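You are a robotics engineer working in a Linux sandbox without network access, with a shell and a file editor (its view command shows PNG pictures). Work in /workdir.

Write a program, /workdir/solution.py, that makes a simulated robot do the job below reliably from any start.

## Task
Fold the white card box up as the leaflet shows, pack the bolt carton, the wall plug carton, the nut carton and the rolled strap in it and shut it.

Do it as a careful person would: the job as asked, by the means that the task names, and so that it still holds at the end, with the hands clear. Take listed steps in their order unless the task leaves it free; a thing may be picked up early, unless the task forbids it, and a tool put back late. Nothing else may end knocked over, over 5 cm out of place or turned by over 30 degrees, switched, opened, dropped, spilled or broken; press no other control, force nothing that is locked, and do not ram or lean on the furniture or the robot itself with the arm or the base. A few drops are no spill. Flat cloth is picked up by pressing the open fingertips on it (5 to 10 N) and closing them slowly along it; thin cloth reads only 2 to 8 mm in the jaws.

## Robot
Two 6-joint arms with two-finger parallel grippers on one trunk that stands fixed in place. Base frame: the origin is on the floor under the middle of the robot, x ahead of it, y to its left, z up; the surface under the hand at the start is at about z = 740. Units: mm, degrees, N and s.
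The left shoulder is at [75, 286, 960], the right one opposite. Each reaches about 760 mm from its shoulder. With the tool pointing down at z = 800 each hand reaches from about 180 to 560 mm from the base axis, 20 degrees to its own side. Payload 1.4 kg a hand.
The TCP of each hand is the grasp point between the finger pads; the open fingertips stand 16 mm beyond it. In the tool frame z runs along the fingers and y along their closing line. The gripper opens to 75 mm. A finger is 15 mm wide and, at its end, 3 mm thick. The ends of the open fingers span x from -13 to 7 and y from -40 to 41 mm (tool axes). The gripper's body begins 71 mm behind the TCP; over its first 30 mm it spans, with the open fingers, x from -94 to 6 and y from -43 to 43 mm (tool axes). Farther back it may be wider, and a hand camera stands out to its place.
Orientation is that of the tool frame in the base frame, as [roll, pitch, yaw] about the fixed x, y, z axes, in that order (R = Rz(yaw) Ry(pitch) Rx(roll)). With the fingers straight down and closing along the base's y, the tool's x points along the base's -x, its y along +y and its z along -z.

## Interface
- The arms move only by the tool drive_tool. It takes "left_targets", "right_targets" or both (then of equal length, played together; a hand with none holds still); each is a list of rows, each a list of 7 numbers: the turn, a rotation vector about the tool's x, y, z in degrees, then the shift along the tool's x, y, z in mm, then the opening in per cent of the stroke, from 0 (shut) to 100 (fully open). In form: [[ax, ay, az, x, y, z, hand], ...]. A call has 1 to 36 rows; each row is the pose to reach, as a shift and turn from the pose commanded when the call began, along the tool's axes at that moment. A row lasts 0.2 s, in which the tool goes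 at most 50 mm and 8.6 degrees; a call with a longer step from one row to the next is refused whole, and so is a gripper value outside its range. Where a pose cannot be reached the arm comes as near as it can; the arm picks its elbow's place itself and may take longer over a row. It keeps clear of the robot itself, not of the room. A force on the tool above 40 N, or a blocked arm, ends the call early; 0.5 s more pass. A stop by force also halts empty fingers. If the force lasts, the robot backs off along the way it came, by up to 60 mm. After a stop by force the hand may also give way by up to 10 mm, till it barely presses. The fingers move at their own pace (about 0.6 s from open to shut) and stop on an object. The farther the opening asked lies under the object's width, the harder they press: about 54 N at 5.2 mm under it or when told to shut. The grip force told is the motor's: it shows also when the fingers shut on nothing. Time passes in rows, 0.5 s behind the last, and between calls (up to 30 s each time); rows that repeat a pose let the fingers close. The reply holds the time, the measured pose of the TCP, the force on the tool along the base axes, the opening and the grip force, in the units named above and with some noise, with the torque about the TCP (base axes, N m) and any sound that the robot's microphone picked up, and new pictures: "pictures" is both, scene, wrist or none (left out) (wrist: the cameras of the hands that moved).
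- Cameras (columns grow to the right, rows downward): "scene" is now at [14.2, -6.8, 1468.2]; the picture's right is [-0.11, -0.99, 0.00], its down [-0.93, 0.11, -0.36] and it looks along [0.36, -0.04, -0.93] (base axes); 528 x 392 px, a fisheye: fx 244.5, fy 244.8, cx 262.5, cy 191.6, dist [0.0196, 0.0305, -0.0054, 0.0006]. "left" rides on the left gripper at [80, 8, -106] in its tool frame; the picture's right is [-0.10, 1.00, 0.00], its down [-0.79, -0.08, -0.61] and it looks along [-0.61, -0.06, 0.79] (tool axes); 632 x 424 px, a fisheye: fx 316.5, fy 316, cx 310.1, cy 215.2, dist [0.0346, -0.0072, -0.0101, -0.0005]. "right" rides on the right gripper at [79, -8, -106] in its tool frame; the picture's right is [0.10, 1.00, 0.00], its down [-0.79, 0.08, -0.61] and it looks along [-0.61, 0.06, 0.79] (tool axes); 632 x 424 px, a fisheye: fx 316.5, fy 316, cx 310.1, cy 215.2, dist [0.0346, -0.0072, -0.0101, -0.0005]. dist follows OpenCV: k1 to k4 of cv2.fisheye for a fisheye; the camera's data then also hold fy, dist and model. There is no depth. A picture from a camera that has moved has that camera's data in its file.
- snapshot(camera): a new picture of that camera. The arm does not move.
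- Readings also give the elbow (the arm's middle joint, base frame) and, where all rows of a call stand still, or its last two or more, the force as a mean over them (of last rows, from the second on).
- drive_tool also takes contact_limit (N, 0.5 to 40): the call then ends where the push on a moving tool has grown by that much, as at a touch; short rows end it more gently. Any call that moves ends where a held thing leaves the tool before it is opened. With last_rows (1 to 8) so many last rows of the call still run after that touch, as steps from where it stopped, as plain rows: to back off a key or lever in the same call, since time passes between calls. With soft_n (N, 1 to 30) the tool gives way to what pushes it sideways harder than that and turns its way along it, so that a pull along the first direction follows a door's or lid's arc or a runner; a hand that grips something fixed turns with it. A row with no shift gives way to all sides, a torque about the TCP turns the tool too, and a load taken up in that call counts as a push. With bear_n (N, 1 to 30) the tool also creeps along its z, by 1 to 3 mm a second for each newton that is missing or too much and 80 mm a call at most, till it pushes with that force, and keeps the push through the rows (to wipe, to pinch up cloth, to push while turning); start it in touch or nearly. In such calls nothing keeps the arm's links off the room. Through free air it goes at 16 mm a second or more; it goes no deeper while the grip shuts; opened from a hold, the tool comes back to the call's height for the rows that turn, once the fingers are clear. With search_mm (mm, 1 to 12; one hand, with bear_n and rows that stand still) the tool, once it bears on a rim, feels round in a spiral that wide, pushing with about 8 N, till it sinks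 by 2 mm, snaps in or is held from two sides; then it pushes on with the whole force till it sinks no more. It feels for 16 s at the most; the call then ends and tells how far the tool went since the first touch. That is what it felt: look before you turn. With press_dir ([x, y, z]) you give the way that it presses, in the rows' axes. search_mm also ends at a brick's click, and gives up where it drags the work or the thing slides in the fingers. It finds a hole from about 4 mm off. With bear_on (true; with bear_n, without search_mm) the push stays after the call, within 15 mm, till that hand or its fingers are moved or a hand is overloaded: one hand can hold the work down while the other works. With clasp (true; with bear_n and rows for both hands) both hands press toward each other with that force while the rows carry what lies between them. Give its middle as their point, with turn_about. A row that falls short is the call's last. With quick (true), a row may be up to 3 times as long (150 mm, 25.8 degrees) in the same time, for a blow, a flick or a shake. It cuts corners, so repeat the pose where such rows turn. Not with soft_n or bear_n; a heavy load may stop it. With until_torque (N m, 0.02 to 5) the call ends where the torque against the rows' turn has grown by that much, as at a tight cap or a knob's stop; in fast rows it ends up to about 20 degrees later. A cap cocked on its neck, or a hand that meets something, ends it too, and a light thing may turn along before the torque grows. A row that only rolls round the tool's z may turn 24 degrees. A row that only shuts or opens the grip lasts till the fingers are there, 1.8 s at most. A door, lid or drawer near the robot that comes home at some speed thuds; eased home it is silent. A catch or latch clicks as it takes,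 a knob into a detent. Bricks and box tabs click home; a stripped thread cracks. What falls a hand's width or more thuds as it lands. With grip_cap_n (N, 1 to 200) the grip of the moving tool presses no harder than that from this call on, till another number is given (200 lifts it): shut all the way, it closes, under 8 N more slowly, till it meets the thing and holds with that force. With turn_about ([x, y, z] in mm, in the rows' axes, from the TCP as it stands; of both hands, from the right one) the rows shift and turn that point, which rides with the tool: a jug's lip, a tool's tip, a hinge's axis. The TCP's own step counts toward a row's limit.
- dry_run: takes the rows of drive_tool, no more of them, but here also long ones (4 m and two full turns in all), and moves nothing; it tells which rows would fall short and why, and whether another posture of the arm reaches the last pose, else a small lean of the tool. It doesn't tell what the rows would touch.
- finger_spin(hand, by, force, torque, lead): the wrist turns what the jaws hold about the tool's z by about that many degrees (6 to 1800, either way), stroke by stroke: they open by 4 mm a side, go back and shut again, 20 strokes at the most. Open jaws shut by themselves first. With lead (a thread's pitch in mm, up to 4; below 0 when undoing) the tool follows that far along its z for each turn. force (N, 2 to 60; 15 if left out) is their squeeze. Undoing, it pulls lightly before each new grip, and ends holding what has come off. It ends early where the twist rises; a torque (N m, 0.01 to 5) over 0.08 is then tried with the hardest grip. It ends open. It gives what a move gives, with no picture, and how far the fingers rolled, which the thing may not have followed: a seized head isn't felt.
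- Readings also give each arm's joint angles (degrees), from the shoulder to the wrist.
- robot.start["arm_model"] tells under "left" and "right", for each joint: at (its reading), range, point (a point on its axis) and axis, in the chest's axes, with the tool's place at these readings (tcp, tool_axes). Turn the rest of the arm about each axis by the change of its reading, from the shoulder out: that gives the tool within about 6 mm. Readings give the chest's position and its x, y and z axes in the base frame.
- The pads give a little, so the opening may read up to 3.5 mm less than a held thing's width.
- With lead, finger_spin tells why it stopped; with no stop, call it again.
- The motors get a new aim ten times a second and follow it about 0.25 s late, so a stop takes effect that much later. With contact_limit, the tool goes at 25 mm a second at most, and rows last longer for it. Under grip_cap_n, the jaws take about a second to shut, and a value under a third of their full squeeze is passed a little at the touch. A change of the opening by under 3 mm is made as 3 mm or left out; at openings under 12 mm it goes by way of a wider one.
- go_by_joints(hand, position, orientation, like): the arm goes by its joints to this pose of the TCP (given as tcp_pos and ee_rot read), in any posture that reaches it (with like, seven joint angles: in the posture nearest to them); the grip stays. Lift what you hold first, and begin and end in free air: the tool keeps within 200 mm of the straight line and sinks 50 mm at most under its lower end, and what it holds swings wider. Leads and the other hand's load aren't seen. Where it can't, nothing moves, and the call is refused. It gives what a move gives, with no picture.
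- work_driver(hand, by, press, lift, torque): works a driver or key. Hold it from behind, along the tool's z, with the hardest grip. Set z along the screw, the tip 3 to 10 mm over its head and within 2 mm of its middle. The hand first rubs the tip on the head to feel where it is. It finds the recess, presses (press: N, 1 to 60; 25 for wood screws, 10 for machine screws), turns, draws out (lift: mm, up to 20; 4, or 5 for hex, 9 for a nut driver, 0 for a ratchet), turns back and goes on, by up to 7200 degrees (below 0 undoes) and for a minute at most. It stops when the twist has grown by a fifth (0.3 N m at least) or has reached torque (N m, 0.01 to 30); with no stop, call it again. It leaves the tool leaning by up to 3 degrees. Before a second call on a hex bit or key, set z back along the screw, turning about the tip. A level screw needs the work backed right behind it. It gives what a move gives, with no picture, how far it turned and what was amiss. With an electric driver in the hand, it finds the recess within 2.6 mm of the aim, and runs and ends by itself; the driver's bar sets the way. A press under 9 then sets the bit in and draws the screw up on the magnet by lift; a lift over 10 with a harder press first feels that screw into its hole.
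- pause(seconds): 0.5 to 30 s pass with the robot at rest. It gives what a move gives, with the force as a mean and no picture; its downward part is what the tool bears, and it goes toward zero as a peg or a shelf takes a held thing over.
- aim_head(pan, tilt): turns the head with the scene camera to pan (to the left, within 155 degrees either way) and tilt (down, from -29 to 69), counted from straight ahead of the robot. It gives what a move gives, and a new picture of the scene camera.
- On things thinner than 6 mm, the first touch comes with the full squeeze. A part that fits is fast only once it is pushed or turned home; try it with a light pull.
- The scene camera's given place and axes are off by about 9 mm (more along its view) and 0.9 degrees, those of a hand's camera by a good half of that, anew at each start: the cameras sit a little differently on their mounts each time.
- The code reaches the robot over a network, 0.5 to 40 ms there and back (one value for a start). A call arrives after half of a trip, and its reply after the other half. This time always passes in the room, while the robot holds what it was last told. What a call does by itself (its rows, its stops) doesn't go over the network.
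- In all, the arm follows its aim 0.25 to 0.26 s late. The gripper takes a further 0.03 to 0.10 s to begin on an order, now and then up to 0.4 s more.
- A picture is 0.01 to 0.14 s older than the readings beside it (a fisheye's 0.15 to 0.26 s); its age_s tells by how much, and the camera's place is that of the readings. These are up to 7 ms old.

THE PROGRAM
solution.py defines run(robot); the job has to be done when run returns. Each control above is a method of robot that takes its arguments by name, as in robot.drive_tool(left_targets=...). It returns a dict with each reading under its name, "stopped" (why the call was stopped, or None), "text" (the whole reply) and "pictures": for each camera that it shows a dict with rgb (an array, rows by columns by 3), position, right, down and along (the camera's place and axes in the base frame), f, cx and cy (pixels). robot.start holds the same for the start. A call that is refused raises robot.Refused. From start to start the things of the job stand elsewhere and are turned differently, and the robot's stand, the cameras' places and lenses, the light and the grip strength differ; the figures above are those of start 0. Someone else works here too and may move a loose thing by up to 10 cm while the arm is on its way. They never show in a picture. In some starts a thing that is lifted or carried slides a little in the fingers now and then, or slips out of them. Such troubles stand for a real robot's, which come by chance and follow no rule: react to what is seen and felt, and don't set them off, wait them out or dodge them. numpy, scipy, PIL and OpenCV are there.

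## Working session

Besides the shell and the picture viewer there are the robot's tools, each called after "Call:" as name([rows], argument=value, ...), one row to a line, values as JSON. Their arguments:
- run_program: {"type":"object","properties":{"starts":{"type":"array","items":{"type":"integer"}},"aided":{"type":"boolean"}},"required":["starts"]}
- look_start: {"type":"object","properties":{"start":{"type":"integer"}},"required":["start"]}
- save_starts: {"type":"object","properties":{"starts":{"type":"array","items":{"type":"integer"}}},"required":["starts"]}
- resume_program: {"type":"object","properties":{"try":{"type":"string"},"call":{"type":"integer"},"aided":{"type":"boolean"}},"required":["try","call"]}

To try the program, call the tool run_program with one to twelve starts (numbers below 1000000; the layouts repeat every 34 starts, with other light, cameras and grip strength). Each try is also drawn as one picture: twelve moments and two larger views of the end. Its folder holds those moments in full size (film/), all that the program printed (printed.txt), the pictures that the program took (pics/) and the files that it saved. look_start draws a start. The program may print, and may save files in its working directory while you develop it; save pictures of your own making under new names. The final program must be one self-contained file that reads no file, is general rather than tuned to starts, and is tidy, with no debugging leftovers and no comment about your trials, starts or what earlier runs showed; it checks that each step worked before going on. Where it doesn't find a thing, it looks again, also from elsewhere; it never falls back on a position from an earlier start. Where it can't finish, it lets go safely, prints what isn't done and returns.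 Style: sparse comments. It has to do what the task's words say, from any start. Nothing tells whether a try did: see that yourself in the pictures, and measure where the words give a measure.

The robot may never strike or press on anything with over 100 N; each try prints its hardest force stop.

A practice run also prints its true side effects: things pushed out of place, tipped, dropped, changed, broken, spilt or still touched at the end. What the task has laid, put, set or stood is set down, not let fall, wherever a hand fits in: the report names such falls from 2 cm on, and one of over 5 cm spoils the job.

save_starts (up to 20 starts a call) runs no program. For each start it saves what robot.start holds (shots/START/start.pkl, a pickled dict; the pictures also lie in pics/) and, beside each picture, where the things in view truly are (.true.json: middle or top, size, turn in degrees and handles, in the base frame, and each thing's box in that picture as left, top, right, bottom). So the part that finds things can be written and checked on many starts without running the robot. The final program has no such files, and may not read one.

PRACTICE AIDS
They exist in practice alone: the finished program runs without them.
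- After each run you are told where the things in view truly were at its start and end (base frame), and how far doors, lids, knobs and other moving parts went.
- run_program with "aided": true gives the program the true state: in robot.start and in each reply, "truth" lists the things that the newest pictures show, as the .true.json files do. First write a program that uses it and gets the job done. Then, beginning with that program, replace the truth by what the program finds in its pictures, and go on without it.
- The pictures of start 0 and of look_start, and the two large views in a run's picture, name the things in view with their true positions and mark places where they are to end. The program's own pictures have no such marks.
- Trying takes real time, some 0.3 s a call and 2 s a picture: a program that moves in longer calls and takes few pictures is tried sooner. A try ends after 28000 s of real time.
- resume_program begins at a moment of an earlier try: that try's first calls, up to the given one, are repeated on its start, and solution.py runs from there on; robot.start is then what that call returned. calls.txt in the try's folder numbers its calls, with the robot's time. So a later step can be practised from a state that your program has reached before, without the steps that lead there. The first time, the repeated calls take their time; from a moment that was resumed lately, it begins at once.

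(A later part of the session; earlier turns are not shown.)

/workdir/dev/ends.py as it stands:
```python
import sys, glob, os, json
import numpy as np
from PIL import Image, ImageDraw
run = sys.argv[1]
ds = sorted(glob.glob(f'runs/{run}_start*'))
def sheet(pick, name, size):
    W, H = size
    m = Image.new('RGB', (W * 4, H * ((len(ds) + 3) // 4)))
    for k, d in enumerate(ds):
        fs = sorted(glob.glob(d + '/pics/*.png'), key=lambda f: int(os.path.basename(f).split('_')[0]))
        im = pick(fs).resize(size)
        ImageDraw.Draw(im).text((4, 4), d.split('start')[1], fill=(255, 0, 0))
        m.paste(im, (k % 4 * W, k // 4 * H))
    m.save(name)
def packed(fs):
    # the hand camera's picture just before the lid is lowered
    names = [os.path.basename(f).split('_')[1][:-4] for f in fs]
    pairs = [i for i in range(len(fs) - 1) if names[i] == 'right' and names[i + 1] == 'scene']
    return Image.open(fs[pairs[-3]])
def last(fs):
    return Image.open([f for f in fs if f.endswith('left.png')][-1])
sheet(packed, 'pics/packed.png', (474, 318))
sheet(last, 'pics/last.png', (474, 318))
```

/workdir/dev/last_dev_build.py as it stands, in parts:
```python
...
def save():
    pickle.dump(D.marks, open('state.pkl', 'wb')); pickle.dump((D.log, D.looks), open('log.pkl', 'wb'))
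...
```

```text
truly, at the start (base frame, mm): white card box middle [474.0, 171.0, 741.0], turned 0.0 degrees; bolt carton middle [597.0, -144.0, 763.0], turned -74.0 degrees; white card box inside top [474.0, 173.0, 743.0], turned 0.0 degrees; wall plug carton middle [533.0, -184.0, 763.0], turned -74.0 degrees; nut carton middle [450.0, -156.0, 763.0], turned -74.0 degrees; rolled strap middle [412.0, -245.0, 763.0], turned -74.0 degrees; white card box left front ear middle [346.0, 68.0, 741.0], turned to -0.0 degrees (shut 90.0, open 0.0); white card box left side middle [346.0, 171.0, 741.0], turned to 0.0 degrees (shut 90.0, open 0.0); fittings board middle [497.0, -173.0, 746.0], turned -74.0 degrees; wax tin middle [420.0, -365.0, 761.0], turned -90.0 degrees; white card box front wall middle [474.0, 68.0, 741.0], turned to -0.0 degrees (shut 90.0, open 0.0); white card box wall top middle [474.0, 38.0, 741.0], turned to -0.0 degrees (shut 90.0, open 0.0); white card box left back ear middle [345.0, 273.0, 741.0], turned to 0.0 degrees (shut 90.0, open 0.0); white card box inner wall middle [475.0, 9.0, 741.0], turned to -0.0 degrees (shut 90.0, open 0.0); wax pad middle [380.0, -438.0, 750.0], turned -90.0 degrees; white card box back wall middle [473.0, 274.0, 741.0], turned to -0.0 degrees (shut 90.0, open 0.0)
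truly, at the end (base frame, mm): wax pad middle [380.0, -438.0, 750.0], turned -90.0 degrees; wax tin lid middle [420.0, -510.0, 746.0], turned -90.0 degrees; wax tin middle [420.0, -365.0, 761.0], turned -90.0 degrees; white card box back wall middle [399.0, 251.0, 768.0], turned to 88.7 degrees (shut 90.0, open 0.0); duster middle [620.0, -446.0, 762.0], its own corners [[696.0, -524.0, 741.0], [727.0, -412.0, 743.0], [573.0, -388.0, 741.0], [548.0, -579.0, 741.0]], 28% lying open; white card box left lid wing middle [310.0, 167.0, 774.0], turned to 88.0 degrees (shut 90.0, open 0.0); white card box lid middle [407.0, 180.0, 794.0], turned to 91.7 degrees (shut 90.0, open 0.0); white card box left side middle [306.0, 163.0, 768.0], turned to 89.3 degrees (shut 90.0, open 0.0); white card box right side middle [509.0, 185.0, 768.0], turned to 89.3 degrees (shut 90.0, open 0.0); fittings board middle [497.0, -173.0, 746.0], turned -74.0 degrees
truly, parts that move: white card box left front ear turns from 90 (shut) to 0 (open) degrees: -0 at the start, -10.5 to 151.5 on the way, 89.6 at the end; white card box left side turns from 90 (shut) to 0 (open) degrees: 0 at the start, 0 to 139.7 on the way, 89.3 at the end; white card box front wall turns from 90 (shut) to 0 (open) degrees: -0 at the start, -4.9 to 90.5 on the way, 89.5 at the end; white card box wall top turns from 90 (shut) to 0 (open) degrees: -0 at the start, -0.1 to 97 on the way, 85.5 at the end; white card box left back ear turns from 90 (shut) to 0 (open) degrees: 0 at the start, -10.5 to 152.1 on the way, 89.9 at the end; white card box inner wall turns from 90 (shut) to 0 (open) degrees: -0 at the start, -0 to 109.2 on the way, 93.7 at the end; white card box back wall turns from 90 (shut) to 0 (open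) degrees: -0 at the start, -1.4 to 90.5 on the way, 88.7 at the end; white card box left lid wing turns from 90 (shut) to 0 (open) degrees: 0 at the start, 0 to 144.7 on the way, 88 at the end

start 871230: the program ran to its end; ended at 860 s after 410 calls; force stops 0; side effects: none; picture: runs/113_start871230/film.png
truly, at the start (base frame, mm): white card box middle [433.0, 188.0, 741.0], turned -3.0 degrees; bolt carton middle [385.0, -138.0, 763.0], turned 90.0 degrees; white card box inside top [433.0, 190.0, 743.0], turned -3.0 degrees; wall plug carton middle [457.0, -118.0, 763.0], turned 90.0 degrees; nut carton middle [530.0, -168.0, 763.0], turned 90.0 degrees; rolled strap middle [590.0, -92.0, 763.0], turned 90.0 degrees; wax tin middle [370.0, -315.0, 761.0], turned -90.0 degrees; fittings board middle [490.0, -138.0, 746.0], turned 90.0 degrees; white card box left front ear middle [300.0, 92.0, 741.0], turned to -0.0 degrees (shut 90.0, open 0.0); white card box left side middle [305.0, 195.0, 741.0], turned to 0.0 degrees (shut 90.0, open 0.0); wax pad middle [330.0, -388.0, 750.0], turned -90.0 degrees; white card box inner wall middle [425.0, 26.0, 741.0], turned to -0.0 degrees (shut 90.0, open 0.0); white card box wall top middle [426.0, 55.0, 741.0], turned to -0.0 degrees (shut 90.0, open 0.0); white card box front wall middle [428.0, 85.0, 741.0], turned to -0.0 degrees (shut 90.0, open 0.0); white card box left back ear middle [310.0, 297.0, 741.0], turned to 0.0 degrees (shut 90.0, open 0.0); wax tin lid middle [370.0, -460.0, 746.0], turned -90.0 degrees
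truly, at the end (base frame, mm): wax tin lid middle [370.0, -460.0, 746.0], turned -90.0 degrees; wax pad middle [330.0, -388.0, 750.0], turned -90.0 degrees; wax tin middle [370.0, -315.0, 761.0], turned -90.0 degrees; white card box back wall middle [404.0, 248.0, 768.0], turned to 88.5 degrees (shut 90.0, open 0.0); duster middle [570.0, -396.0, 762.0], its own corners [[646.0, -474.0, 741.0], [677.0, -362.0, 743.0], [523.0, -338.0, 741.0], [498.0, -529.0, 741.0]], 28% lying open; white card box left lid wing middle [315.0, 163.0, 774.0], turned to 88.0 degrees (shut 90.0, open 0.0); white card box lid middle [412.0, 177.0, 794.0], turned to 91.7 degrees (shut 90.0, open 0.0); white card box left side middle [312.0, 160.0, 768.0], turned to 89.3 degrees (shut 90.0, open 0.0); white card box right side middle [514.0, 182.0, 768.0], turned to 89.3 degrees (shut 90.0, open 0.0)
truly, parts that move: white card box left front ear turns from 90 (shut) to 0 (open) degrees: -0 at the start, -8.4 to 151.7 on the way, 89.6 at the end; white card box left side turns from 90 (shut) to 0 (open) degrees: 0 at the start, 0 to 138.7 on the way, 89.3 at the end; white card box inner wall turns from 90 (shut) to 0 (open) degrees: -0 at the start, -1.2 to 109.1 on the way, 94.5 at the end; white card box wall top turns from 90 (shut) to 0 (open) degrees: -0 at the start, -0.2 to 94.8 on the way, 84.7 at the end; white card box front wall turns from 90 (shut) to 0 (open) degrees: -0 at the start, -5.8 to 90.5 on the way, 89.5 at the end; white card box left back ear turns from 90 (shut) to 0 (open) degrees: 0 at the start, -8.4 to 151.3 on the way, 90.2 at the end; white card box left lid wing turns from 90 (shut) to 0 (open) degrees: 0 at the start, 0 to 145.2 on the way, 88 at the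 end; white card box lid flap turns from 90 (shut) to 0 (open) degrees: 0 at the start, -13 to 104.6 on the way, 88.2 at the end

start 926313: the program ran to its end; ended at 814 s after 381 calls; force stops 0; side effects: none; picture: runs/113_start926313/film.png
truly, at the start (base frame, mm): white card box middle [378.0, 173.0, 741.0], turned 0.0 degrees; bolt carton middle [559.0, -213.0, 763.0], turned -97.0 degrees; white card box inside top [378.0, 175.0, 743.0], turned 0.0 degrees; wall plug carton middle [484.0, -224.0, 763.0], turned -97.0 degrees; nut carton middle [418.0, -166.0, 763.0], turned -97.0 degrees; rolled strap middle [349.0, -234.0, 763.0], turned -97.0 degrees; white card box left front ear middle [251.0, 69.0, 741.0], turned to -0.0 degrees (shut 90.0, open 0.0); white card box left side middle [250.0, 172.0, 741.0], turned to -0.0 degrees (shut 90.0, open 0.0); white card box front wall middle [379.0, 70.0, 741.0], turned to -0.0 degrees (shut 90.0, open 0.0); white card box wall top middle [379.0, 40.0, 741.0], turned to -0.0 degrees (shut 90.0, open 0.0); white card box inner wall middle [379.0, 11.0, 741.0], turned to -0.0 degrees (shut 90.0, open 0.0); white card box left back ear middle [249.0, 275.0, 741.0], turned to 0.0 degrees (shut 90.0, open 0.0); white card box back wall middle [377.0, 276.0, 741.0], turned to -0.0 degrees (shut 90.0, open 0.0); fittings board middle [454.0, -201.0, 746.0], turned -97.0 degrees; wax tin middle [370.0, -365.0, 761.0], turned -90.0 degrees; white card box right front ear middle [507.0, 72.0, 741.0], turned to -0.0 degrees (shut 90.0, open 0.0)
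truly, at the end (base frame, mm): wax tin lid middle [370.0, -510.0, 746.0], turned -90.0 degrees; wax pad middle [330.0, -438.0, 750.0], turned -90.0 degrees; wax tin middle [370.0, -365.0, 761.0], turned -90.0 degrees; duster middle [570.0, -446.0, 762.0], its own corners [[646.0, -524.0, 741.0], [677.0, -412.0, 743.0], [523.0, -388.0, 741.0], [498.0, -579.0, 741.0]], 28% lying open; white card box back wall middle [404.0, 256.0, 768.0], turned to 88.1 degrees (shut 90.0, open 0.0); white card box left lid wing middle [315.0, 172.0, 772.0], turned to 88.0 degrees (shut 90.0, open 0.0); white card box lid middle [412.0, 186.0, 792.0], turned to 93.6 degrees (shut 90.0, open 0.0); fittings board middle [454.0, -201.0, 746.0], turned -97.0 degrees; white card box left side middle [312.0, 168.0, 768.0], turned to 89.5 degrees (shut 90.0, open 0.0); white card box right side middle [514.0, 191.0, 768.0], turned to 89.5 degrees (shut 90.0, open 0.0)
truly, parts that move: white card box left front ear turns from 90 (shut) to 0 (open) degrees: -0 at the start, -8.4 to 151.3 on the way, 89.6 at the end; white card box left side turns from 90 (shut) to 0 (open) degrees: -0 at the start, -0 to 138.7 on the way, 89.5 at the end; white card box front wall turns from 90 (shut) to 0 (open) degrees: -0 at the start, -3.2 to 90.5 on the way, 89.5 at the end; white card box wall top turns from 90 (shut) to 0 (open) degrees: -0 at the start, -0.3 to 97.1 on the way, 86.9 at the end; white card box inner wall turns from 90 (shut) to 0 (open) degrees: -0 at the start, -0 to 109.2 on the way, 92.3 at the end; white card box left back ear turns from 90 (shut) to 0 (open) degrees: 0 at the start, -8.4 to 152.6 on the way, 89.6 at the end; white card box back wall turns from 90 (shut) to 0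 (open) degrees: -0 at the start, -1.3 to 90.5 on the way, 88.1 at the end; white card box right front ear turns from 90 (shut) to 0 (open) degrees: -0 at the start, -13.6 to 151.6 on the way, 89.6 at the end

start 828430: the program ran to its end; ended at 924 s after 425 calls; force stops 0; side effects: none; picture: runs/113_start828430/film.png
truly, at the start (base frame, mm): white card box middle [447.0, 210.0, 741.0], turned -4.0 degrees; bolt carton middle [502.0, -140.0, 763.0], turned 87.0 degrees; white card box inside top [447.0, 212.0, 743.0], turned -4.0 degrees; wall plug carton middle [576.0, -125.0, 763.0], turned 87.0 degrees; nut carton middle [645.0, -179.0, 763.0], turned 87.0 degrees; rolled strap middle [710.0, -108.0, 763.0], turned 87.0 degrees; wax tin lid middle [420.0, -460.0, 746.0], turned -90.0 degrees; white card box left front ear middle [312.0, 117.0, 741.0], turned to -0.0 degrees (shut 90.0, open 0.0); wax pad middle [380.0, -388.0, 750.0], turned -90.0 degrees; white card box left side middle [319.0, 219.0, 741.0], turned to -0.0 degrees (shut 90.0, open 0.0); white card box front wall middle [440.0, 107.0, 741.0], turned to -0.0 degrees (shut 90.0, open 0.0); white card box wall top middle [438.0, 78.0, 741.0], turned to -0.0 degrees (shut 90.0, open 0.0); white card box inner wall middle [436.0, 48.0, 741.0], turned to -0.0 degrees (shut 90.0, open 0.0); wax tin middle [420.0, -315.0, 761.0], turned -90.0 degrees; white card box left back ear middle [326.0, 321.0, 741.0], turned to 0.0 degrees (shut 90.0, open 0.0); white card box back wall middle [454.0, 313.0, 741.0], turned to -0.0 degrees (shut 90.0, open 0.0)
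truly, at the end (base frame, mm): wax tin lid middle [420.0, -460.0, 746.0], turned -90.0 degrees; wax pad middle [380.0, -388.0, 750.0], turned -90.0 degrees; wax tin middle [420.0, -315.0, 761.0], turned -90.0 degrees; white card box back wall middle [406.0, 249.0, 768.0], turned to 88.8 degrees (shut 90.0, open 0.0); white card box left lid wing middle [316.0, 165.0, 773.0], turned to 88.0 degrees (shut 90.0, open 0.0); white card box lid middle [413.0, 178.0, 794.0], turned to 92.0 degrees (shut 90.0, open 0.0); duster middle [620.0, -396.0, 762.0], its own corners [[696.0, -474.0, 741.0], [727.0, -362.0, 743.0], [573.0, -338.0, 741.0], [548.0, -529.0, 741.0]], 28% lying open; white card box left side middle [313.0, 162.0, 768.0], turned to 89.4 degrees (shut 90.0, open 0.0); white card box right side middle [515.0, 183.0, 768.0], turned to 89.4 degrees (shut 90.0, open 0.0)
truly, parts that move: white card box left front ear turns from 90 (shut) to 0 (open) degrees: -0 at the start, -12.9 to 151.7 on the way, 89.6 at the end; white card box left side turns from 90 (shut) to 0 (open) degrees: -0 at the start, -0 to 140.9 on the way, 89.4 at the end; white card box front wall turns from 90 (shut) to 0 (open) degrees: -0 at the start, -4 to 90.5 on the way, 89.5 at the end; white card box wall top turns from 90 (shut) to 0 (open) degrees: -0 at the start, -0 to 97 on the way, 85.3 at the end; white card box inner wall turns from 90 (shut) to 0 (open) degrees: -0 at the start, -1.3 to 109.4 on the way, 93.9 at the end; white card box left back ear turns from 90 (shut) to 0 (open) degrees: 0 at the start, -12.9 to 152.2 on the way, 90.7 at the end; white card box back wall turns from 90 (shut) to 0 (open) degrees: -0 at the start, -1.3 to 90.5 on the way, 88.8 at the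 end; white card box left lid wing turns from 90 (shut) to 0 (open) degrees: 0 at the start, 0 to 144.6 on the way, 88 at the end

start 692535: the program ran to its end; ended at 928 s after 430 calls; force stops 0; side effects: none; picture: runs/113_start692535/film.png
truly, at the start (base frame, mm): white card box middle [379.0, 165.0, 741.0], turned -2.0 degrees; bolt carton middle [469.0, -197.0, 763.0], turned 101.0 degrees; white card box inside top [379.0, 167.0, 743.0], turned -2.0 degrees; wall plug carton middle [536.0, -163.0, 763.0], turned 101.0 degrees; nut carton middle [617.0, -198.0, 763.0], turned 101.0 degrees; rolled strap middle [662.0, -113.0, 763.0], turned 101.0 degrees; wax tin lid middle [370.0, -460.0, 746.0], turned -90.0 degrees; wax pad middle [330.0, -388.0, 750.0], turned -90.0 degrees; white card box left front ear middle [248.0, 66.0, 741.0], turned to -0.0 degrees (shut 90.0, open 0.0); white card box left side middle [251.0, 168.0, 741.0], turned to -0.0 degrees (shut 90.0, open 0.0); white card box front wall middle [376.0, 62.0, 741.0], turned to -0.0 degrees (shut 90.0, open 0.0); white card box wall top middle [375.0, 32.0, 741.0], turned to -0.0 degrees (shut 90.0, open 0.0); white card box inner wall middle [374.0, 3.0, 741.0], turned to -0.0 degrees (shut 90.0, open 0.0); wax tin middle [370.0, -315.0, 761.0], turned -90.0 degrees; white card box left back ear middle [253.0, 271.0, 741.0], turned to 0.0 degrees (shut 90.0, open 0.0); white card box back wall middle [381.0, 268.0, 741.0], turned to -0.0 degrees (shut 90.0, open 0.0)
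truly, at the end (base frame, mm): wax tin lid middle [370.0, -460.0, 746.0], turned -90.0 degrees; wax pad middle [330.0, -388.0, 750.0], turned -90.0 degrees; wax tin middle [370.0, -315.0, 761.0], turned -90.0 degrees; white card box back wall middle [404.0, 248.0, 768.0], turned to 88.5 degrees (shut 90.0, open 0.0); duster middle [570.0, -396.0, 762.0], its own corners [[646.0, -474.0, 741.0], [677.0, -362.0, 743.0], [523.0, -338.0, 741.0], [498.0, -529.0, 741.0]], 28% lying open; white card box left lid wing middle [313.0, 165.0, 773.0], turned to 88.0 degrees (shut 90.0, open 0.0); white card box lid middle [410.0, 177.0, 793.0], turned to 92.8 degrees (shut 90.0, open 0.0); white card box left side middle [310.0, 161.0, 768.0], turned to 89.4 degrees (shut 90.0, open 0.0); white card box right side middle [512.0, 180.0, 768.0], turned to 89.4 degrees (shut 90.0, open 0.0)
truly, parts that move: white card box left front ear turns from 90 (shut) to 0 (open) degrees: -0 at the start, -14 to 151.7 on the way, 89.6 at the end; white card box left side turns from 90 (shut) to 0 (open) degrees: -0 at the start, -0 to 141.4 on the way, 89.4 at the end; white card box front wall turns from 90 (shut) to 0 (open) degrees: -0 at the start, -3.8 to 90.5 on the way, 89.5 at the end; white card box wall top turns from 90 (shut) to 0 (open) degrees: -0 at the start, -0.2 to 97.3 on the way, 84.8 at the end; white card box inner wall turns from 90 (shut) to 0 (open) degrees: -0 at the start, -1.1 to 109.6 on the way, 94.4 at the end; white card box left back ear turns from 90 (shut) to 0 (open) degrees: 0 at the start, -14 to 152.3 on the way, 90.3 at the end; white card box back wall turns from 90 (shut) to 0 (open) degrees: -0 at the start, -1.4 to 90.5 on the way, 88.5 at the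 end; white card box lid flap turns from 90 (shut) to 0 (open) degrees: 0 at the start, -16.8 to 106.7 on the way, 87.1 at the end

start 134326: the program ran to its end; ended at 888 s after 413 calls; force stops 0; side effects: none; picture: runs/113_start134326/film.png
truly, at the start (base frame, mm): white card box middle [474.0, 213.0, 741.0], turned 7.0 degrees; bolt carton middle [617.0, -54.0, 763.0], turned -76.0 degrees; white card box inside top [474.0, 214.0, 743.0], turned 7.0 degrees; wall plug carton middle [551.0, -90.0, 763.0], turned -76.0 degrees; nut carton middle [470.0, -59.0, 763.0], turned -76.0 degrees; rolled strap middle [428.0, -147.0, 763.0], turned -76.0 degrees; white card box left front ear middle [360.0, 95.0, 741.0], turned to -0.0 degrees (shut 90.0, open 0.0); white card box left side middle [347.0, 197.0, 741.0], turned to 0.0 degrees (shut 90.0, open 0.0); wax tin middle [420.0, -265.0, 761.0], turned -90.0 degrees; wax pad middle [380.0, -338.0, 750.0], turned -90.0 degrees; white card box left back ear middle [334.0, 299.0, 741.0], turned to 0.0 degrees (shut 90.0, open 0.0); white card box front wall middle [487.0, 110.0, 741.0], turned to -0.0 degrees (shut 90.0, open 0.0); fittings board middle [516.0, -79.0, 746.0], turned -76.0 degrees; white card box wall top middle [491.0, 80.0, 741.0], turned to -0.0 degrees (shut 90.0, open 0.0); white card box inner wall middle [494.0, 51.0, 741.0], turned to -0.0 degrees (shut 90.0, open 0.0); wax tin lid middle [420.0, -410.0, 746.0], turned -90.0 degrees
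truly, at the end (base frame, mm): wax tin lid middle [420.0, -410.0, 746.0], turned -90.0 degrees; wax pad middle [380.0, -338.0, 750.0], turned -90.0 degrees; wax tin middle [420.0, -265.0, 761.0], turned -90.0 degrees; white card box back wall middle [396.0, 250.0, 768.0], turned to 88.1 degrees (shut 90.0, open 0.0); white card box left lid wing middle [306.0, 168.0, 772.0], turned to 88.0 degrees (shut 90.0, open 0.0); white card box lid middle [403.0, 180.0, 793.0], turned to 93.4 degrees (shut 90.0, open 0.0); white card box left side middle [302.0, 163.0, 768.0], turned to 89.5 degrees (shut 90.0, open 0.0); duster middle [620.0, -346.0, 762.0], its own corners [[696.0, -424.0, 741.0], [727.0, -312.0, 743.0], [573.0, -288.0, 741.0], [548.0, -479.0, 741.0]], 28% lying open; white card box right side middle [505.0, 183.0, 768.0], turned to 89.5 degrees (shut 90.0, open 0.0)
truly, parts that move: white card box left front ear turns from 90 (shut) to 0 (open) degrees: -0 at the start, -6.6 to 152 on the way, 89.6 at the end; white card box left side turns from 90 (shut) to 0 (open) degrees: 0 at the start, 0 to 137.9 on the way, 89.5 at the end; white card box left back ear turns from 90 (shut) to 0 (open) degrees: 0 at the start, -6.6 to 151.6 on the way, 90.2 at the end; white card box front wall turns from 90 (shut) to 0 (open) degrees: -0 at the start, -3.2 to 91.1 on the way, 89.5 at the end; white card box wall top turns from 90 (shut) to 0 (open) degrees: -0 at the start, -1 to 94.4 on the way, 85.2 at the end; white card box inner wall turns from 90 (shut) to 0 (open) degrees: -0 at the start, -1.2 to 109.5 on the way, 94 at the end; white card box left lid wing turns from 90 (shut) to 0 (open) degrees: 0 at the start, -0.7 to 144.9 on the way, 88 at the end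; white card box lid flap turns from 90 (shut) to 0 (open) degrees: 0 at the start, -13.8 to 107.8 on the way, 86.5 at the end

start 620767: the program ran to its end; ended at 900 s after 428 calls; force stops 0; side effects: none; picture: runs/113_start620767/film.png
truly, at the start (base frame, mm): white card box middle [470.0, 57.0, 741.0], turned 13.0 degrees; bolt carton middle [614.0, -279.0, 763.0], turned -89.0 degrees; white card box inside top [469.0, 59.0, 743.0], turned 13.0 degrees; wall plug carton middle [542.0, -300.0, 763.0], turned -89.0 degrees; nut carton middle [469.0, -252.0, 763.0], turned -89.0 degrees; rolled strap middle [409.0, -328.0, 763.0], turned -89.0 degrees; white card box left side middle [345.0, 29.0, 741.0], turned to 0.0 degrees (shut 90.0, open 0.0); white card box left back ear middle [322.0, 129.0, 741.0], turned to 0.0 degrees (shut 90.0, open 0.0); white card box left front ear middle [367.0, -71.0, 741.0], turned to -0.0 degrees (shut 90.0, open 0.0); fittings board middle [509.0, -281.0, 746.0], turned -89.0 degrees; white card box left lid wing middle [311.0, 231.0, 741.0], turned to 0.0 degrees (shut 90.0, open 0.0); wax tin middle [420.0, -465.0, 761.0], turned -90.0 degrees; white card box back wall middle [447.0, 158.0, 741.0], turned to -0.0 degrees (shut 90.0, open 0.0); white card box front wall middle [492.0, -44.0, 741.0], turned to -0.0 degrees (shut 90.0, open 0.0); white card box inner wall middle [505.0, -101.0, 741.0], turned to -0.0 degrees (shut 90.0, open 0.0); white card box wall top middle [499.0, -73.0, 741.0], turned to -0.0 degrees (shut 90.0, open 0.0)
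truly, at the end (base frame, mm): wax pad middle [380.0, -538.0, 750.0], turned -90.0 degrees; wax tin middle [420.0, -465.0, 761.0], turned -90.0 degrees; wax tin lid middle [420.0, -610.0, 746.0], turned -90.0 degrees; white card box back wall middle [396.0, 262.0, 768.0], turned to 88.2 degrees (shut 90.0, open 0.0); fittings board middle [510.0, -281.0, 746.0], turned -89.0 degrees; duster middle [620.0, -546.0, 762.0], its own corners [[696.0, -624.0, 741.0], [727.0, -512.0, 743.0], [573.0, -488.0, 741.0], [548.0, -679.0, 741.0]], 28% lying open; white card box left lid wing middle [310.0, 175.0, 772.0], turned to 88.0 degrees (shut 90.0, open 0.0); white card box lid middle [407.0, 192.0, 793.0], turned to 93.4 degrees (shut 90.0, open 0.0); white card box left side middle [307.0, 171.0, 768.0], turned to 89.5 degrees (shut 90.0, open 0.0); white card box right side middle [508.0, 201.0, 768.0], turned to 89.5 degrees (shut 90.0, open 0.0)
truly, parts that move: white card box left side turns from 90 (shut) to 0 (open) degrees: 0 at the start, 0 to 136.1 on the way, 89.5 at the end; white card box left back ear turns from 90 (shut) to 0 (open) degrees: 0 at the start, -3.2 to 151.8 on the way, 90 at the end; white card box left front ear turns from 90 (shut) to 0 (open) degrees: -0 at the start, -3.2 to 152 on the way, 89.6 at the end; white card box left lid wing turns from 90 (shut) to 0 (open) degrees: 0 at the start, 0 to 144.8 on the way, 88 at the end; white card box back wall turns from 90 (shut) to 0 (open) degrees: -0 at the start, -1.3 to 90.5 on the way, 88.2 at the end; white card box front wall turns from 90 (shut) to 0 (open) degrees: -0 at the start, -5.2 to 90.5 on the way, 89.5 at the end; white card box inner wall turns from 90 (shut) to 0 (open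) degrees: -0 at the start, -0 to 109.4 on the way, 92.7 at the end; white card box wall top turns from 90 (shut) to 0 (open) degrees: -0 at the start, -0 to 97.2 on the way, 86.5 at the end

start 966516: the program ran to its end; ended at 885 s after 409 calls; force stops 0; side effects: none; picture: runs/113_start966516/film.png
truly, at the start (base frame, mm): white card box middle [397.0, 108.0, 741.0], turned 3.0 degrees; bolt carton middle [400.0, -248.0, 763.0], turned 90.0 degrees; white card box inside top [397.0, 110.0, 743.0], turned 3.0 degrees; wall plug carton middle [473.0, -228.0, 763.0], turned 90.0 degrees; nut carton middle [545.0, -278.0, 763.0], turned 90.0 degrees; rolled strap middle [606.0, -203.0, 763.0], turned 90.0 degrees; white card box left front ear middle [274.0, -1.0, 741.0], turned to -0.0 degrees (shut 90.0, open 0.0); white card box left side middle [269.0, 102.0, 741.0], turned to 0.0 degrees (shut 90.0, open 0.0); white card box front wall middle [402.0, 5.0, 741.0], turned to -0.0 degrees (shut 90.0, open 0.0); white card box wall top middle [403.0, -25.0, 741.0], turned to -0.0 degrees (shut 90.0, open 0.0); white card box left back ear middle [264.0, 204.0, 741.0], turned to 0.0 degrees (shut 90.0, open 0.0); white card box inner wall middle [405.0, -54.0, 741.0], turned to -0.0 degrees (shut 90.0, open 0.0); wax tin middle [320.0, -415.0, 761.0], turned -90.0 degrees; fittings board middle [505.0, -248.0, 746.0], turned 90.0 degrees; white card box back wall middle [392.0, 211.0, 741.0], turned to -0.0 degrees (shut 90.0, open 0.0); wax pad middle [280.0, -488.0, 750.0], turned -90.0 degrees
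truly, at the end (base frame, mm): wax pad middle [280.0, -488.0, 750.0], turned -90.0 degrees; wax tin lid middle [320.0, -560.0, 746.0], turned -90.0 degrees; wax tin middle [320.0, -415.0, 761.0], turned -90.0 degrees; duster middle [520.0, -496.0, 762.0], its own corners [[596.0, -574.0, 741.0], [627.0, -462.0, 743.0], [473.0, -438.0, 741.0], [448.0, -629.0, 741.0]], 28% lying open; white card box back wall middle [396.0, 238.0, 768.0], turned to 88.5 degrees (shut 90.0, open 0.0); white card box lid middle [402.0, 167.0, 793.0], turned to 93.0 degrees (shut 90.0, open 0.0); white card box left lid wing middle [305.0, 156.0, 772.0], turned to 88.0 degrees (shut 90.0, open 0.0); white card box left side middle [302.0, 152.0, 768.0], turned to 89.5 degrees (shut 90.0, open 0.0); fittings board middle [505.0, -248.0, 746.0], turned 90.0 degrees; white card box right side middle [504.0, 170.0, 768.0], turned to 89.5 degrees (shut 90.0, open 0.0)
truly, parts that move: white card box left front ear turns from 90 (shut) to 0 (open) degrees: -0 at the start, -11.2 to 151.9 on the way, 89.6 at the end; white card box left side turns from 90 (shut) to 0 (open) degrees: 0 at the start, 0 to 140.1 on the way, 89.5 at the end; white card box front wall turns from 90 (shut) to 0 (open) degrees: -0 at the start, -3.9 to 90.5 on the way, 89.5 at the end; white card box wall top turns from 90 (shut) to 0 (open) degrees: -0 at the start, -0.2 to 97 on the way, 85.4 at the end; white card box left back ear turns from 90 (shut) to 0 (open) degrees: 0 at the start, -11.2 to 151.6 on the way, 90.7 at the end; white card box inner wall turns from 90 (shut) to 0 (open) degrees: -0 at the start, -0 to 109.8 on the way, 93.8 at the end; white card box back wall turns from 90 (shut) to 0 (open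) degrees: -0 at the start, -1.3 to 90.5 on the way, 88.5 at the end; white card box lid flap turns from 90 (shut) to 0 (open) degrees: 0 at the start, -13.7 to 108.1 on the way, 86.9 at the end

start 379456: the program ran to its end; ended at 947 s after 449 calls; force stops 0; side effects: none; picture: runs/113_start379456/film.png
truly, at the start (base frame, mm): white card box middle [516.0, -6.0, 741.0], turned 20.0 degrees; bolt carton middle [696.0, -264.0, 763.0], turned -77.0 degrees; white card box inside top [515.0, -4.0, 743.0], turned 20.0 degrees; wall plug carton middle [630.0, -300.0, 763.0], turned -77.0 degrees; nut carton middle [548.0, -268.0, 763.0], turned -77.0 degrees; rolled strap middle [506.0, -354.0, 763.0], turned -77.0 degrees; white card box left back ear middle [360.0, 47.0, 741.0], turned to 0.0 degrees (shut 90.0, open 0.0); white card box left lid wing middle [336.0, 147.0, 741.0], turned to 0.0 degrees (shut 90.0, open 0.0); white card box left side middle [395.0, -49.0, 741.0], turned to 0.0 degrees (shut 90.0, open 0.0); white card box back wall middle [480.0, 91.0, 741.0], turned to -0.0 degrees (shut 90.0, open 0.0); white card box left front ear middle [431.0, -146.0, 741.0], turned to -0.0 degrees (shut 90.0, open 0.0); white card box lid middle [447.0, 184.0, 741.0], turned to -0.0 degrees (shut 90.0, open 0.0); wax pad middle [430.0, -538.0, 750.0], turned -90.0 degrees; white card box lid flap middle [415.0, 271.0, 741.0], turned to 0.0 degrees (shut 90.0, open 0.0); wax tin middle [470.0, -465.0, 761.0], turned -90.0 degrees; wax tin lid middle [470.0, -610.0, 746.0], turned -90.0 degrees
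truly, at the end (base frame, mm): wax pad middle [430.0, -538.0, 750.0], turned -90.0 degrees; wax tin middle [470.0, -465.0, 761.0], turned -90.0 degrees; wax tin lid middle [470.0, -610.0, 746.0], turned -90.0 degrees; white card box back wall middle [458.0, 247.0, 768.0], turned to 88.5 degrees (shut 90.0, open 0.0); white card box left lid wing middle [365.0, 167.0, 773.0], turned to 88.0 degrees (shut 90.0, open 0.0); white card box left side middle [362.0, 163.0, 768.0], turned to 89.4 degrees (shut 90.0, open 0.0); white card box lid middle [463.0, 176.0, 793.0], turned to 92.4 degrees (shut 90.0, open 0.0); duster middle [670.0, -546.0, 762.0], its own corners [[746.0, -624.0, 741.0], [777.0, -512.0, 743.0], [623.0, -488.0, 741.0], [598.0, -679.0, 741.0]], 28% lying open; fittings board middle [594.0, -288.0, 746.0], turned -77.0 degrees
truly, parts that move: white card box left back ear turns from 90 (shut) to 0 (open) degrees: 0 at the start, -6.7 to 151.7 on the way, 89.8 at the end; white card box left lid wing turns from 90 (shut) to 0 (open) degrees: 0 at the start, 0 to 144.7 on the way, 88 at the end; white card box left side turns from 90 (shut) to 0 (open) degrees: 0 at the start, 0 to 137.9 on the way, 89.4 at the end; white card box back wall turns from 90 (shut) to 0 (open) degrees: -0 at the start, -1.3 to 90.5 on the way, 88.5 at the end; white card box left front ear turns from 90 (shut) to 0 (open) degrees: -0 at the start, -6.7 to 151.3 on the way, 89.6 at the end; white card box lid turns from 90 (shut) to 0 (open) degrees: -0 at the start, -3.8 to 92.4 on the way, 92.4 at the end; white card box lid flap turns from 90 (shut) to 0 (open) degrees: 0 at the start, -10.6 to 107.2 on the way, 87.5 at the end; white card box right lid wing turns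 from 90 (shut) to 0 (open) degrees: 0 at the start, 0 to 146.9 on the way, 88 at the end
```

```bash
cd /workdir && for d in runs/113_*; do echo -n "$(basename $d):$(wc -c < $d/printed.txt) "; done; echo; python3 dev/ends.py 113; python3 - <<'EOF'
from PIL import Image
a,b=Image.open('pics/packed.png'),Image.open('pics/last.png')
m=Image.new('RGB',(a.width,a.height*2)); m.paste(a,(0,0)); m.paste(b,(0,a.height)); m.resize((1300,int(1300*m.height/m.width))).save('pics/both.png')
EOF
for s in 386585 928412 501443; do echo $s; ls runs/113_start$s/pics | grep png | sort -n | sed 's/\.png//; s/^[0-9]*_//' | cut -c1 | tr -d '\n'; echo; done
```

```text
113_start134326:0 113_start379456:0 113_start386585:0 113_start501443:0 113_start620767:0 113_start692535:0 113_start795976:0 113_start828430:0 113_start871230:0 113_start926313:0 113_start928412:0 113_start966516:0 
386585
lrssssllllllllllsllsllsllllllllrrrrrrrrssrllrlrllrlrlllllllllrrrllrsllrslrsrllsllssrllsrssssssrrrrsrrrrrrrrrrrrrrrrrrrsssssrrrrrrrrrrrrrrrrrrsssssrrrrrrrrrrrrrrrrrrsssssrrrrrrrrrrrrrrsrsrssl
928412
lrssssllllllllllsllsllllllllrrrrrrrrssrllrlrllrlrlllllllllrrrllrsllrslrsrllsllssrllsrssssssrrrrrrrrrrrrrrrrrrssssssrrrrrrrrrrrrrrrrrrssssssrrrrrrrrrrrrrrrrrrrrrrrrrrrrrrrsrsrssl
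501443
lrssssllllllllllsllsllllllllrrrrrrrrssrllrlrllrlrlllllllllrrrllrsllrslrsrllsllssrllsrssssssrrrrrrrrrrrrrrrrrrrsrsrssl
```

View /workdir/pics/both.png

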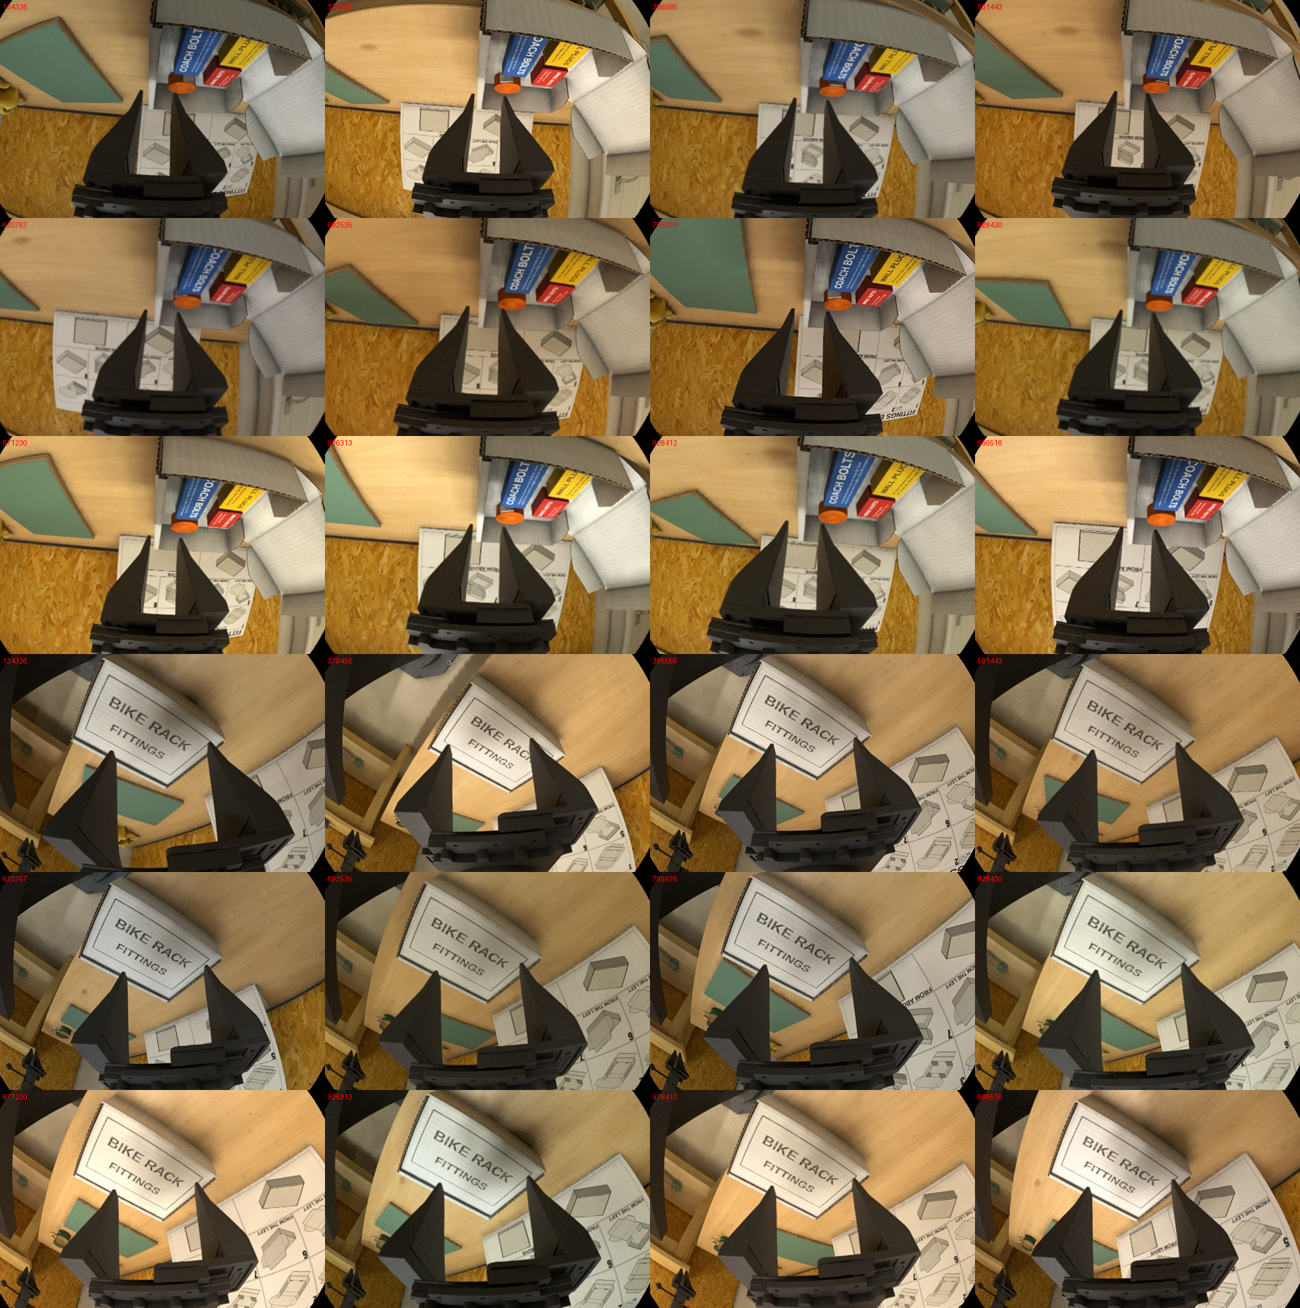

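```bash
cd /workdir && python3 - <<'EOF'
import glob,os
from PIL import Image, ImageDraw
m=Image.new('RGB',(4*420,2*282))
for row,(s,idx) in enumerate((('386585',(97,99,100,101)),('928412',(91,92,93,94)))):
    fs=sorted(glob.glob(f'runs/113_start{s}/pics/*.png'),key=lambda f:int(os.path.basename(f).split('_')[0]))
    for k,i in enumerate(idx):
        im=Image.open(fs[i]).resize((420,282)); ImageDraw.Draw(im).text((3,3),s+' '+os.path.basename(fs[i]),fill=(255,0,0)); m.paste(im,(k*420,row*282))
m.save('pics/m.png')
EOF
sed -n 318,345p runs/113_start928412/calls.txt | awk '{printf "%s:%s:%s ",$1,$2,substr($4,1,2)}'; echo; sed -n 335,372p runs/113_start386585/calls.txt | awk '{printf "%s:%s:%s ",$1,$2,substr($4,1,2)}'
```

```text
318:647.0:dr 319:647.7:go 320:647.7:sn 321:651.3:dr 322:652.6:dr 323:653.7:dr 324:653.7:sn 325:655.6:dr 326:656.3:go 327:656.3:sn 328:660.0:dr 329:661.3:dr 330:662.5:dr 331:662.5:sn 332:664.2:dr 333:665.0:go 334:665.0:sn 335:668.5:dr 336:669.8:dr 337:671.0:dr 338:671.0:sn 339:672.8:dr 340:673.5:go 341:673.5:sn 342:677.2:dr 343:678.5:dr 344:679.6:dr 345:679.6:sn 
335:702.6:dr 336:703.3:go 337:703.3:sn 338:706.9:dr 339:708.2:dr 340:709.3:dr 341:709.4:sn 342:711.2:dr 343:712.0:go 344:712.0:sn 345:715.5:dr 346:716.8:dr 347:718.0:dr 348:718.0:sn 349:719.9:dr 350:720.6:go 351:720.6:sn 352:724.1:dr 353:725.5:dr 354:726.6:dr 355:726.6:sn 356:728.5:dr 357:729.2:go 358:729.3:sn 359:732.8:dr 360:734.1:dr 361:735.3:dr 362:735.3:sn 363:737.2:dr 364:737.9:go 365:737.9:sn 366:741.3:dr 367:742.6:dr 368:743.8:dr 369:743.8:sn 370:745.7:dr 371:746.4:go 372:746.4:sn 
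```

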